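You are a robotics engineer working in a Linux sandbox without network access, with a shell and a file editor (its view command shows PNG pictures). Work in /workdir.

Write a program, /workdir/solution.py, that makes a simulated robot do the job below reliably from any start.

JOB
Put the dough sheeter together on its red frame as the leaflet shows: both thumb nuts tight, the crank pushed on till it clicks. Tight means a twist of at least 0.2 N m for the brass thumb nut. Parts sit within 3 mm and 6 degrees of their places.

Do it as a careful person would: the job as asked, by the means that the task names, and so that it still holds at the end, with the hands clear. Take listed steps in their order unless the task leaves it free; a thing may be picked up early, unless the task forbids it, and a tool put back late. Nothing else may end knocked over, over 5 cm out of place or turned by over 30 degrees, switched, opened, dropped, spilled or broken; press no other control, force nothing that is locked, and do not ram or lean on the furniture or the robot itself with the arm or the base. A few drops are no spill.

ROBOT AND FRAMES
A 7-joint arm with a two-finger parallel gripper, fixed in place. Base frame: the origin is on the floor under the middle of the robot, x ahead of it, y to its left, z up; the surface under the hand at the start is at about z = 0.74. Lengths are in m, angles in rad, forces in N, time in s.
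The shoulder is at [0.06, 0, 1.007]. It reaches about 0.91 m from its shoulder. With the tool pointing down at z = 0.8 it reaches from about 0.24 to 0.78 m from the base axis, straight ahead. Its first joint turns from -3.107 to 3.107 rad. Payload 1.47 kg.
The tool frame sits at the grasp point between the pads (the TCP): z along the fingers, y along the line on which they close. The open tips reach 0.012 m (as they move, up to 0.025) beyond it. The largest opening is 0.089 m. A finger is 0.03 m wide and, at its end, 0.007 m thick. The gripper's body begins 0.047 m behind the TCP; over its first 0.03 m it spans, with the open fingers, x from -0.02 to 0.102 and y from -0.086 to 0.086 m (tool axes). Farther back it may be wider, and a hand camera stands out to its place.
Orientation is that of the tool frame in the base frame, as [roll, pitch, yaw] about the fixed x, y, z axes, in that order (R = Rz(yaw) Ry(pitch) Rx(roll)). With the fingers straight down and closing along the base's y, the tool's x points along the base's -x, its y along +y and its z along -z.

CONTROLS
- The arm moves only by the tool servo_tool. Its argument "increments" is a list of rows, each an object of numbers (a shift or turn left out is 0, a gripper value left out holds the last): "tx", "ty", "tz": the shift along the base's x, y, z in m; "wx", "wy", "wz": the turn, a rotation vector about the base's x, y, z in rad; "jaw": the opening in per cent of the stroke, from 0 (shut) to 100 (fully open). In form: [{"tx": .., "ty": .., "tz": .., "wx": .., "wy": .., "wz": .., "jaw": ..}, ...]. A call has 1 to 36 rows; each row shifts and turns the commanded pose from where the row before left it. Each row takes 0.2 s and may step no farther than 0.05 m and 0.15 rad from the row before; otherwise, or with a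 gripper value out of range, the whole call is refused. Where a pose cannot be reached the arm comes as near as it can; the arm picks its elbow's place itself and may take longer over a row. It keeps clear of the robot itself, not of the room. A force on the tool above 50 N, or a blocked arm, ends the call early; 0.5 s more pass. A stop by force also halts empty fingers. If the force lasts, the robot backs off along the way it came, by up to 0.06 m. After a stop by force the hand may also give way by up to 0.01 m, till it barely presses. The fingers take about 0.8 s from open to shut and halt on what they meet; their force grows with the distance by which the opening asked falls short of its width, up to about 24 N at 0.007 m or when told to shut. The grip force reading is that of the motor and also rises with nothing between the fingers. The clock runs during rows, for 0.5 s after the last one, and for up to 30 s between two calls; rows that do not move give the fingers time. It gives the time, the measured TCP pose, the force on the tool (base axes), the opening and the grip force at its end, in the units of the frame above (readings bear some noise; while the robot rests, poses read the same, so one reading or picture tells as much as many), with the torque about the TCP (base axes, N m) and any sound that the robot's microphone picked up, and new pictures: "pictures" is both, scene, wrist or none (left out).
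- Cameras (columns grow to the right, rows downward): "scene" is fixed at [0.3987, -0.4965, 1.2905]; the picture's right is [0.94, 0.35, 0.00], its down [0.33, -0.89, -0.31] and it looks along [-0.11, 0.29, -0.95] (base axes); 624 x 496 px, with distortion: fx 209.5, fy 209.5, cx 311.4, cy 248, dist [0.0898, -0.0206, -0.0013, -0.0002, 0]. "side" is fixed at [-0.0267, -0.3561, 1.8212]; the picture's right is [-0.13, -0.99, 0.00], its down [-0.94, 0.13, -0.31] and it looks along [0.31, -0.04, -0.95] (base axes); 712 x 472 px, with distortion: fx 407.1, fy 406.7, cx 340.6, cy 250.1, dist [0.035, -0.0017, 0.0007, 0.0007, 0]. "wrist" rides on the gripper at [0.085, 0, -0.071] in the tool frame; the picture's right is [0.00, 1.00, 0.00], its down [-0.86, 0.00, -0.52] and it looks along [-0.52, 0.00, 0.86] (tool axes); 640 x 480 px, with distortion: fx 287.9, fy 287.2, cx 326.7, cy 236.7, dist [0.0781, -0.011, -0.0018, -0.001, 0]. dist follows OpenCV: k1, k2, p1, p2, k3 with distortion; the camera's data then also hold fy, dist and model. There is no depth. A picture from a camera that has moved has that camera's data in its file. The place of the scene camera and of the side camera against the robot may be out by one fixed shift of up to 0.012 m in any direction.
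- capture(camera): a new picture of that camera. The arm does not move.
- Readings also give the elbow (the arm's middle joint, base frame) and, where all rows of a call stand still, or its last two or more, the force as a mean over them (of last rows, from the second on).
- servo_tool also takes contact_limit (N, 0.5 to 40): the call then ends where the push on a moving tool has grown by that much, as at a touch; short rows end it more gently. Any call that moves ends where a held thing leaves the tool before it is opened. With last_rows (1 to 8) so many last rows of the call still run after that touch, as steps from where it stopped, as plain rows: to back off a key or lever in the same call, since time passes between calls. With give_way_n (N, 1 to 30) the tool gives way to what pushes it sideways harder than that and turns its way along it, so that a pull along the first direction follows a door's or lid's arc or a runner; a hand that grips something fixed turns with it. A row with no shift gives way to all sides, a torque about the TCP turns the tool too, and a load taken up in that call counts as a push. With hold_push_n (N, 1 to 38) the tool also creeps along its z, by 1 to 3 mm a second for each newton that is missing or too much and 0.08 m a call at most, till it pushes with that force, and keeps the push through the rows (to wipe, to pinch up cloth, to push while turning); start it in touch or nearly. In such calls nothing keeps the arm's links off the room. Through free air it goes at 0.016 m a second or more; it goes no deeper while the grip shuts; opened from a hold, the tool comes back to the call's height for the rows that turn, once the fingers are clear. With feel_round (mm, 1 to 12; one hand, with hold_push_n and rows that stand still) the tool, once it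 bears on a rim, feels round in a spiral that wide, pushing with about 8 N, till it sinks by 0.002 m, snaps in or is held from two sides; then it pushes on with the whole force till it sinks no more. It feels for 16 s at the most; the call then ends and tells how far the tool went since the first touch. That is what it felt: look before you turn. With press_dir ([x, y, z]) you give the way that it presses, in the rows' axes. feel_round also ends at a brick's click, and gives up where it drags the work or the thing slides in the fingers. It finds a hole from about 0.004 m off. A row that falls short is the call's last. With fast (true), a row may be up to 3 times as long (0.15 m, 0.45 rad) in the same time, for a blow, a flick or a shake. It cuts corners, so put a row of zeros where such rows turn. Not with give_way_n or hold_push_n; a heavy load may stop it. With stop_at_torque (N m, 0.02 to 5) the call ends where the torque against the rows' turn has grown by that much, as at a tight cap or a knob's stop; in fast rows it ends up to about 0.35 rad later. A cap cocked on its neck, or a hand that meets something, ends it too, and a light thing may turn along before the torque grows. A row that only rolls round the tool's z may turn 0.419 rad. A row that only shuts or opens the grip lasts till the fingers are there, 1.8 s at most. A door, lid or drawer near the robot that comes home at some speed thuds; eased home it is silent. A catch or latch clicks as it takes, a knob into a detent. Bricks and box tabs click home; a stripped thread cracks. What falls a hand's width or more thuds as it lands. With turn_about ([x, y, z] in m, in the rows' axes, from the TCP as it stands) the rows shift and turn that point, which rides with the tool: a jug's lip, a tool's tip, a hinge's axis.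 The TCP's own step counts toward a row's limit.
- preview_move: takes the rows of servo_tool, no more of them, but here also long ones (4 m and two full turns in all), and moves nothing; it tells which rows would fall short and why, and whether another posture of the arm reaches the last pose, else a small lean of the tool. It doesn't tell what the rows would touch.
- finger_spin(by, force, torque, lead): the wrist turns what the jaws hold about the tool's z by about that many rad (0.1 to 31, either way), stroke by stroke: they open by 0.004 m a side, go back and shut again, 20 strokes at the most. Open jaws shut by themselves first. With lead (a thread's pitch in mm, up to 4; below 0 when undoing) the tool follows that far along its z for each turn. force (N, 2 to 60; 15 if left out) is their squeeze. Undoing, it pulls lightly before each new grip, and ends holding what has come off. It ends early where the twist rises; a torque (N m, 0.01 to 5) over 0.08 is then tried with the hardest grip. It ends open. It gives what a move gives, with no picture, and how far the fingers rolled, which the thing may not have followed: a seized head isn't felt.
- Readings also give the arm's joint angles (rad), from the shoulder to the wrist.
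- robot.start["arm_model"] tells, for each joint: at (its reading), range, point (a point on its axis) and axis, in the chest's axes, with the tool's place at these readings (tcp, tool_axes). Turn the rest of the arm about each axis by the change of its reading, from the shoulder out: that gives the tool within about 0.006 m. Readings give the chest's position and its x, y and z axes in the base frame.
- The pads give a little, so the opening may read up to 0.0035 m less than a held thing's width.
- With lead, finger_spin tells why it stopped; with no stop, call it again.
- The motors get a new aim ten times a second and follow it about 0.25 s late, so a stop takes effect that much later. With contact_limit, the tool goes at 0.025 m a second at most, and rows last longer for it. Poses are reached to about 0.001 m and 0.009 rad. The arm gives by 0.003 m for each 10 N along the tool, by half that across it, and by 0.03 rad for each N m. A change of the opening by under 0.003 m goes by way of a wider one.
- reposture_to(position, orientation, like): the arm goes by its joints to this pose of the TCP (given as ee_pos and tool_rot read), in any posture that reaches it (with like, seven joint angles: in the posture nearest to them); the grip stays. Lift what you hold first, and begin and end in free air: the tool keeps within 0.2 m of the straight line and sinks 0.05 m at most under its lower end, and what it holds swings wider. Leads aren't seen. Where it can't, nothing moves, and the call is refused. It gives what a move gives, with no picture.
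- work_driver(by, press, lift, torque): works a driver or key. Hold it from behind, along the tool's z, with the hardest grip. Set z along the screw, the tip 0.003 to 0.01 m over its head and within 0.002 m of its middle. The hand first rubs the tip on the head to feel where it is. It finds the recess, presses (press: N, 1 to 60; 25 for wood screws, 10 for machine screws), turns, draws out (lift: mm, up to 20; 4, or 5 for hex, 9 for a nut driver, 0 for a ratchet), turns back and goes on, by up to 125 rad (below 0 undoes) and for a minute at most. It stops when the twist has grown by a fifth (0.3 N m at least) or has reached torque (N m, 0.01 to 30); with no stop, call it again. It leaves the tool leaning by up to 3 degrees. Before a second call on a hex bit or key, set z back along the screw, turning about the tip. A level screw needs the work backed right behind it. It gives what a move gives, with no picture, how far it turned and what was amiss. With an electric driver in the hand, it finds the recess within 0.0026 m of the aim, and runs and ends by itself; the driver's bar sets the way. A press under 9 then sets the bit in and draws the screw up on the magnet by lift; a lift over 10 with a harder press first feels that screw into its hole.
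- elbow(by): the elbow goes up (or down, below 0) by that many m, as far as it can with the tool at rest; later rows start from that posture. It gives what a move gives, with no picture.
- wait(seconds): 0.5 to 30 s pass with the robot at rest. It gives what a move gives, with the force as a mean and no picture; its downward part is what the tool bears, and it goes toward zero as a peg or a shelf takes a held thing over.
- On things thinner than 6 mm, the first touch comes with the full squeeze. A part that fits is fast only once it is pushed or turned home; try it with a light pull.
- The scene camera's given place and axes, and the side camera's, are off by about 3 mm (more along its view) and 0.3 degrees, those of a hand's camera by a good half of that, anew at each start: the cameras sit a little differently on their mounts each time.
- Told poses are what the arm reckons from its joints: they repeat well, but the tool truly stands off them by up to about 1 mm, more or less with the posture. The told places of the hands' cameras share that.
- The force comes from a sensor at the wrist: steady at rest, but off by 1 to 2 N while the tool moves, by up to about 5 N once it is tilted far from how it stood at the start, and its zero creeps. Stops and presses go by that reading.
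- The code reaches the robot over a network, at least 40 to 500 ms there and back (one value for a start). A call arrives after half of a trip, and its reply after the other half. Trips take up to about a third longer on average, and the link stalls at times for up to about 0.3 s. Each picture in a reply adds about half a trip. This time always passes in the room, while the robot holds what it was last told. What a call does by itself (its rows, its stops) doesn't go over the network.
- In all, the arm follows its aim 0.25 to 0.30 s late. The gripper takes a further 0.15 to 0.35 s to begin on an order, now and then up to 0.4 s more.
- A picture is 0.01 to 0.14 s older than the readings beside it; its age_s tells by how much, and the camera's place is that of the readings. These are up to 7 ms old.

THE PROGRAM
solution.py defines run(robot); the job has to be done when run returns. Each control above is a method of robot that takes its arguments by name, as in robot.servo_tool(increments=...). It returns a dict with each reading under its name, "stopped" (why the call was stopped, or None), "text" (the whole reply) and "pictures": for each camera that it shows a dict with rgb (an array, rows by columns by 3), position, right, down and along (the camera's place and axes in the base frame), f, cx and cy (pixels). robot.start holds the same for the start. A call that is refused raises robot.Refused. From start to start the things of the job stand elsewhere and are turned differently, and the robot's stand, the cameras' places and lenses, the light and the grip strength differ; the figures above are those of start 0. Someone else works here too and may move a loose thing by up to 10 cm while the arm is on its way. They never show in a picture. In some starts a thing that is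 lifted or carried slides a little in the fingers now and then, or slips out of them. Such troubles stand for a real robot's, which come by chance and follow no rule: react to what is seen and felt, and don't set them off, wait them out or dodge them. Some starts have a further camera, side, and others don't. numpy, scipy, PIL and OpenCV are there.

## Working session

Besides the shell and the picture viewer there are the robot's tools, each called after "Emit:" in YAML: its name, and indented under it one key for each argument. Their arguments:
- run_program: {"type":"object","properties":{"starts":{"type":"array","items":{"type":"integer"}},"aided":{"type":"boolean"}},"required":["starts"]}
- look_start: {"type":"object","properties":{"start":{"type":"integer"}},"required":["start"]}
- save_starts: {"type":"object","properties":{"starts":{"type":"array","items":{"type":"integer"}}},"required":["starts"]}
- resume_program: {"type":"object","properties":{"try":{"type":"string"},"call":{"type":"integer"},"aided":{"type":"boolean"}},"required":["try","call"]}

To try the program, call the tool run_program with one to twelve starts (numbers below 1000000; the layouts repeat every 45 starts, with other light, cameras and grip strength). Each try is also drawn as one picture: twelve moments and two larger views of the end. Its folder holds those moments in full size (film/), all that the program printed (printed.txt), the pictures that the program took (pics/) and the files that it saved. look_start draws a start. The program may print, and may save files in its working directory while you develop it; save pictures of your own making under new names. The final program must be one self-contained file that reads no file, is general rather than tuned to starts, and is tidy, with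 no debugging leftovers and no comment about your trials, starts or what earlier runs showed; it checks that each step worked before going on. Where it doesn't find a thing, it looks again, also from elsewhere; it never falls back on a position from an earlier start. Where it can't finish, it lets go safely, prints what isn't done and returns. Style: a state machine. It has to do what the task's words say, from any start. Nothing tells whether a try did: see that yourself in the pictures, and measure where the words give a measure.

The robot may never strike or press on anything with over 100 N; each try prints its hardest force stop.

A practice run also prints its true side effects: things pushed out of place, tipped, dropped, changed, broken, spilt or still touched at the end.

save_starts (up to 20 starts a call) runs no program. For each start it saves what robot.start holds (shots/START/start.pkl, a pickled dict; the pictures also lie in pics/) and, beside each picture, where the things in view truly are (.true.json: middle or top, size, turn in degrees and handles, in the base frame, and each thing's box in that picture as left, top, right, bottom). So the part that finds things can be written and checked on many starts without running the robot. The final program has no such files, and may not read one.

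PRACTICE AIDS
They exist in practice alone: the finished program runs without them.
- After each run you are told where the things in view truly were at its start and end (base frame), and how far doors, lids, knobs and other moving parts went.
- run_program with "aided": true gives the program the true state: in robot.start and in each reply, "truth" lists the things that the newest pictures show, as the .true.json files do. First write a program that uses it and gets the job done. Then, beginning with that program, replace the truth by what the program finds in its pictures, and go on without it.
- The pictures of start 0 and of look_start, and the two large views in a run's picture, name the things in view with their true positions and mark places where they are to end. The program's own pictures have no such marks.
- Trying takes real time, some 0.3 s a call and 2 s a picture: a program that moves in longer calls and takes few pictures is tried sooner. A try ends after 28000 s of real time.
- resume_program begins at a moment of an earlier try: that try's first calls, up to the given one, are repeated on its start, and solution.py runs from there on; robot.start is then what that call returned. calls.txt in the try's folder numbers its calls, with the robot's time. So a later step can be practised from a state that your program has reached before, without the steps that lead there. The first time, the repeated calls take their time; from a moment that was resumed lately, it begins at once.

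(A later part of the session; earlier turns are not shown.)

View /workdir/runs/056_start38/film.png

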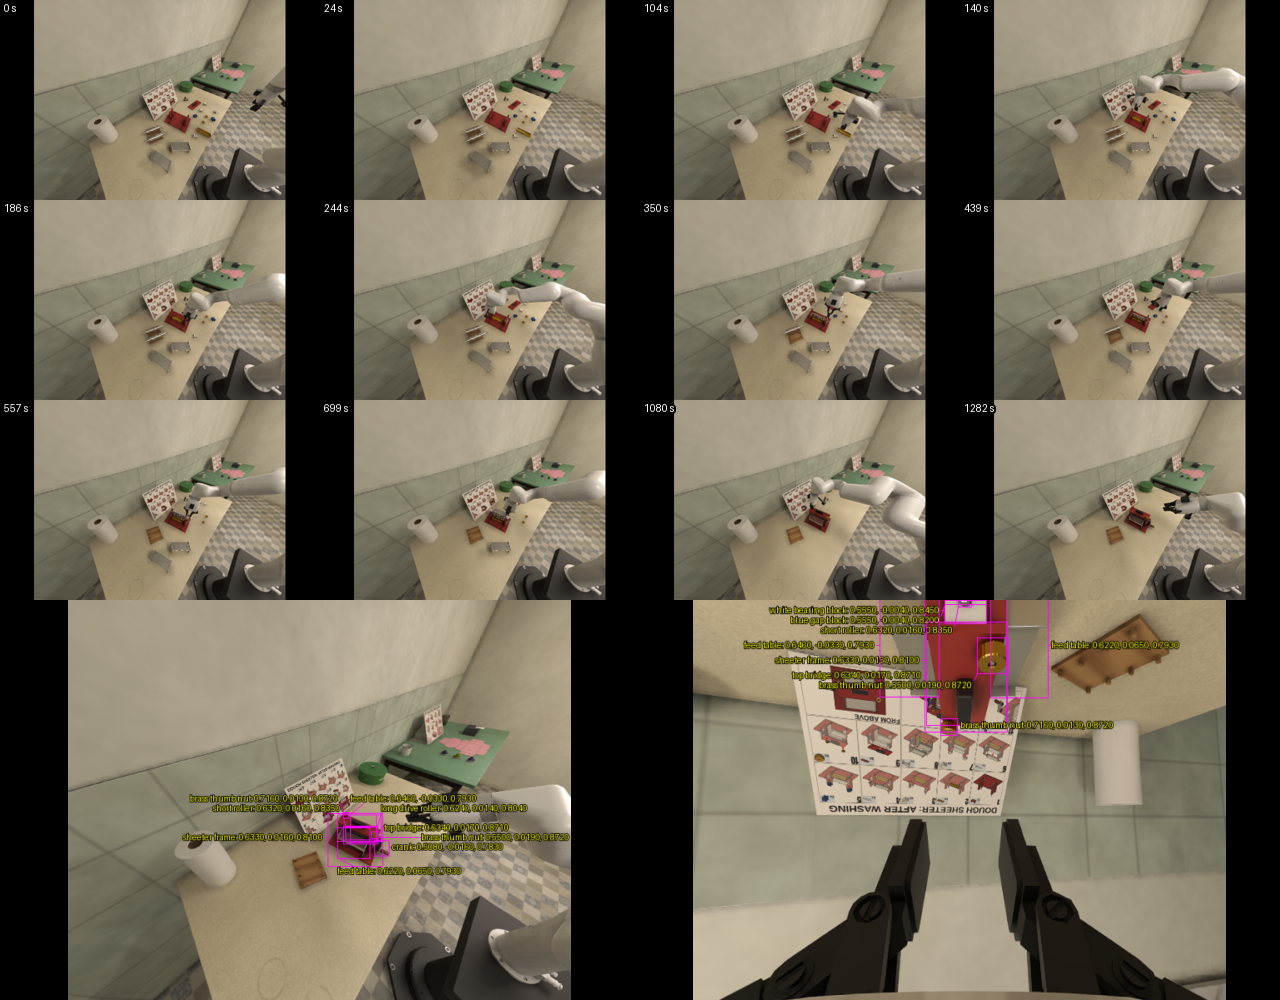

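View /workdir/runs/056_start39/film.png

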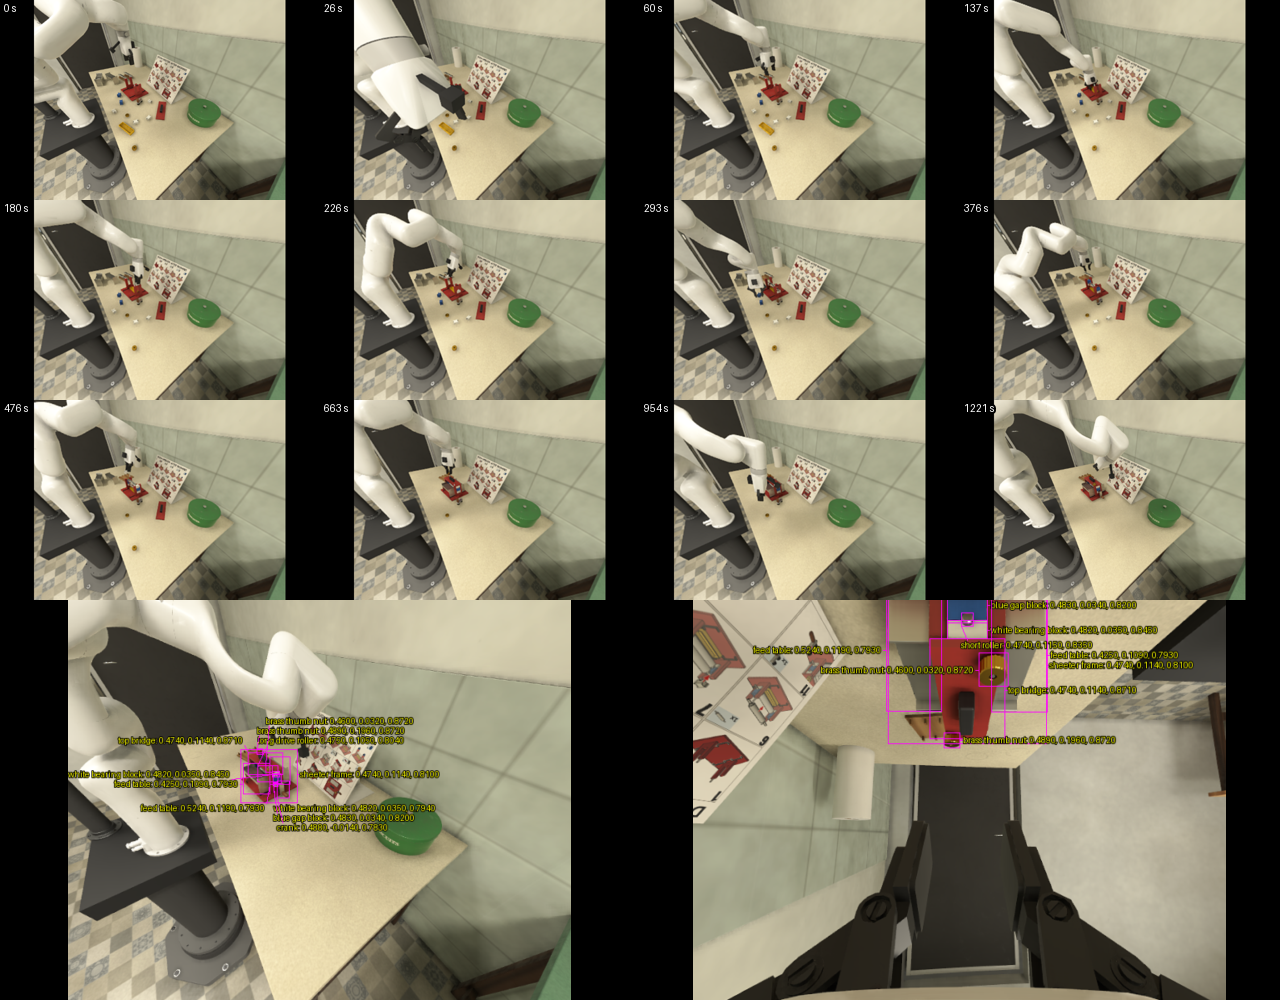

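View /workdir/runs/056_start40/film.png

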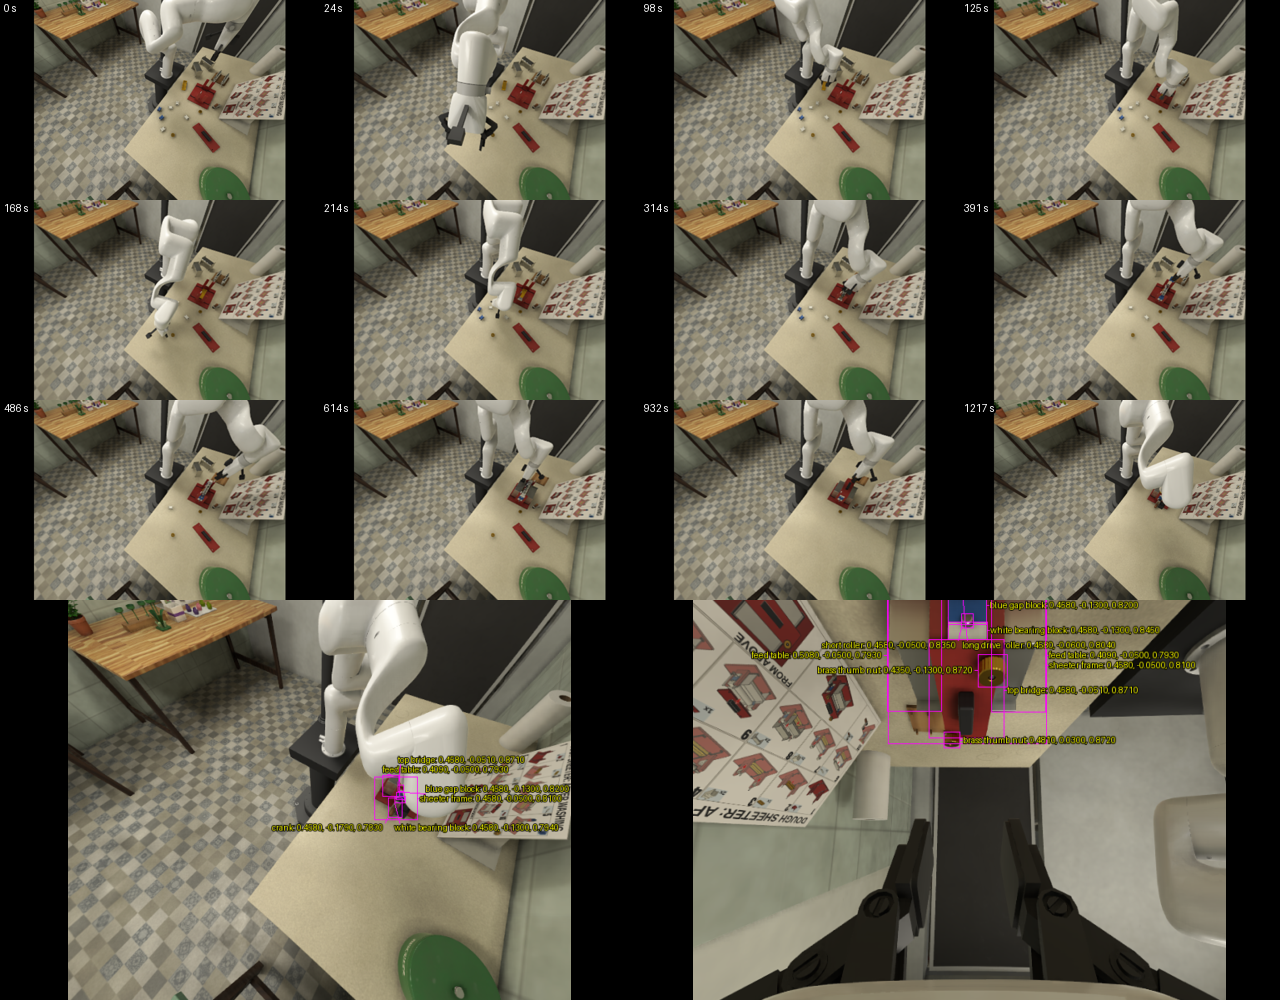

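View /workdir/runs/056_start41/film.png

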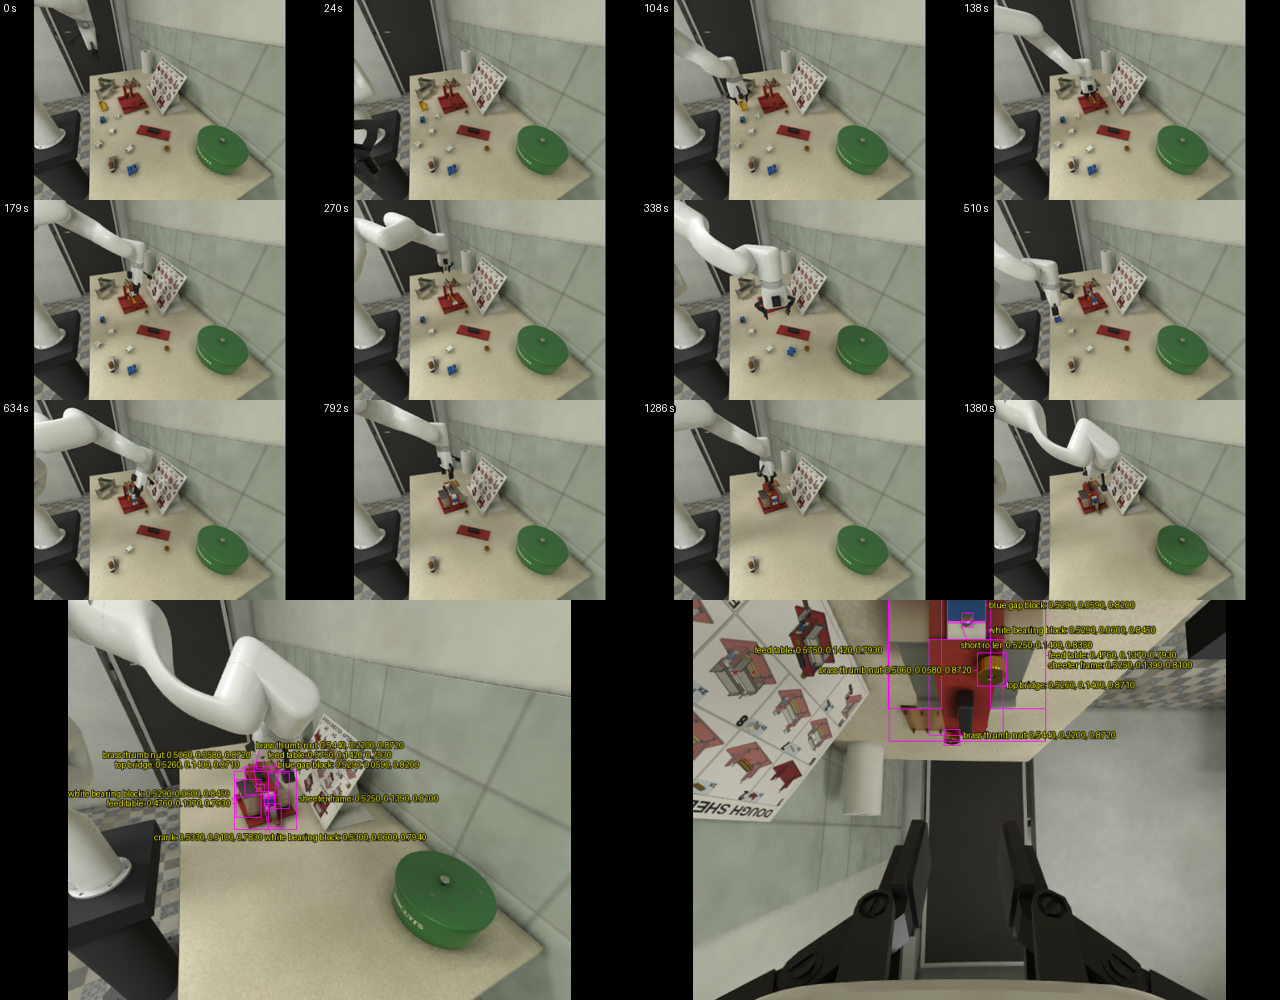

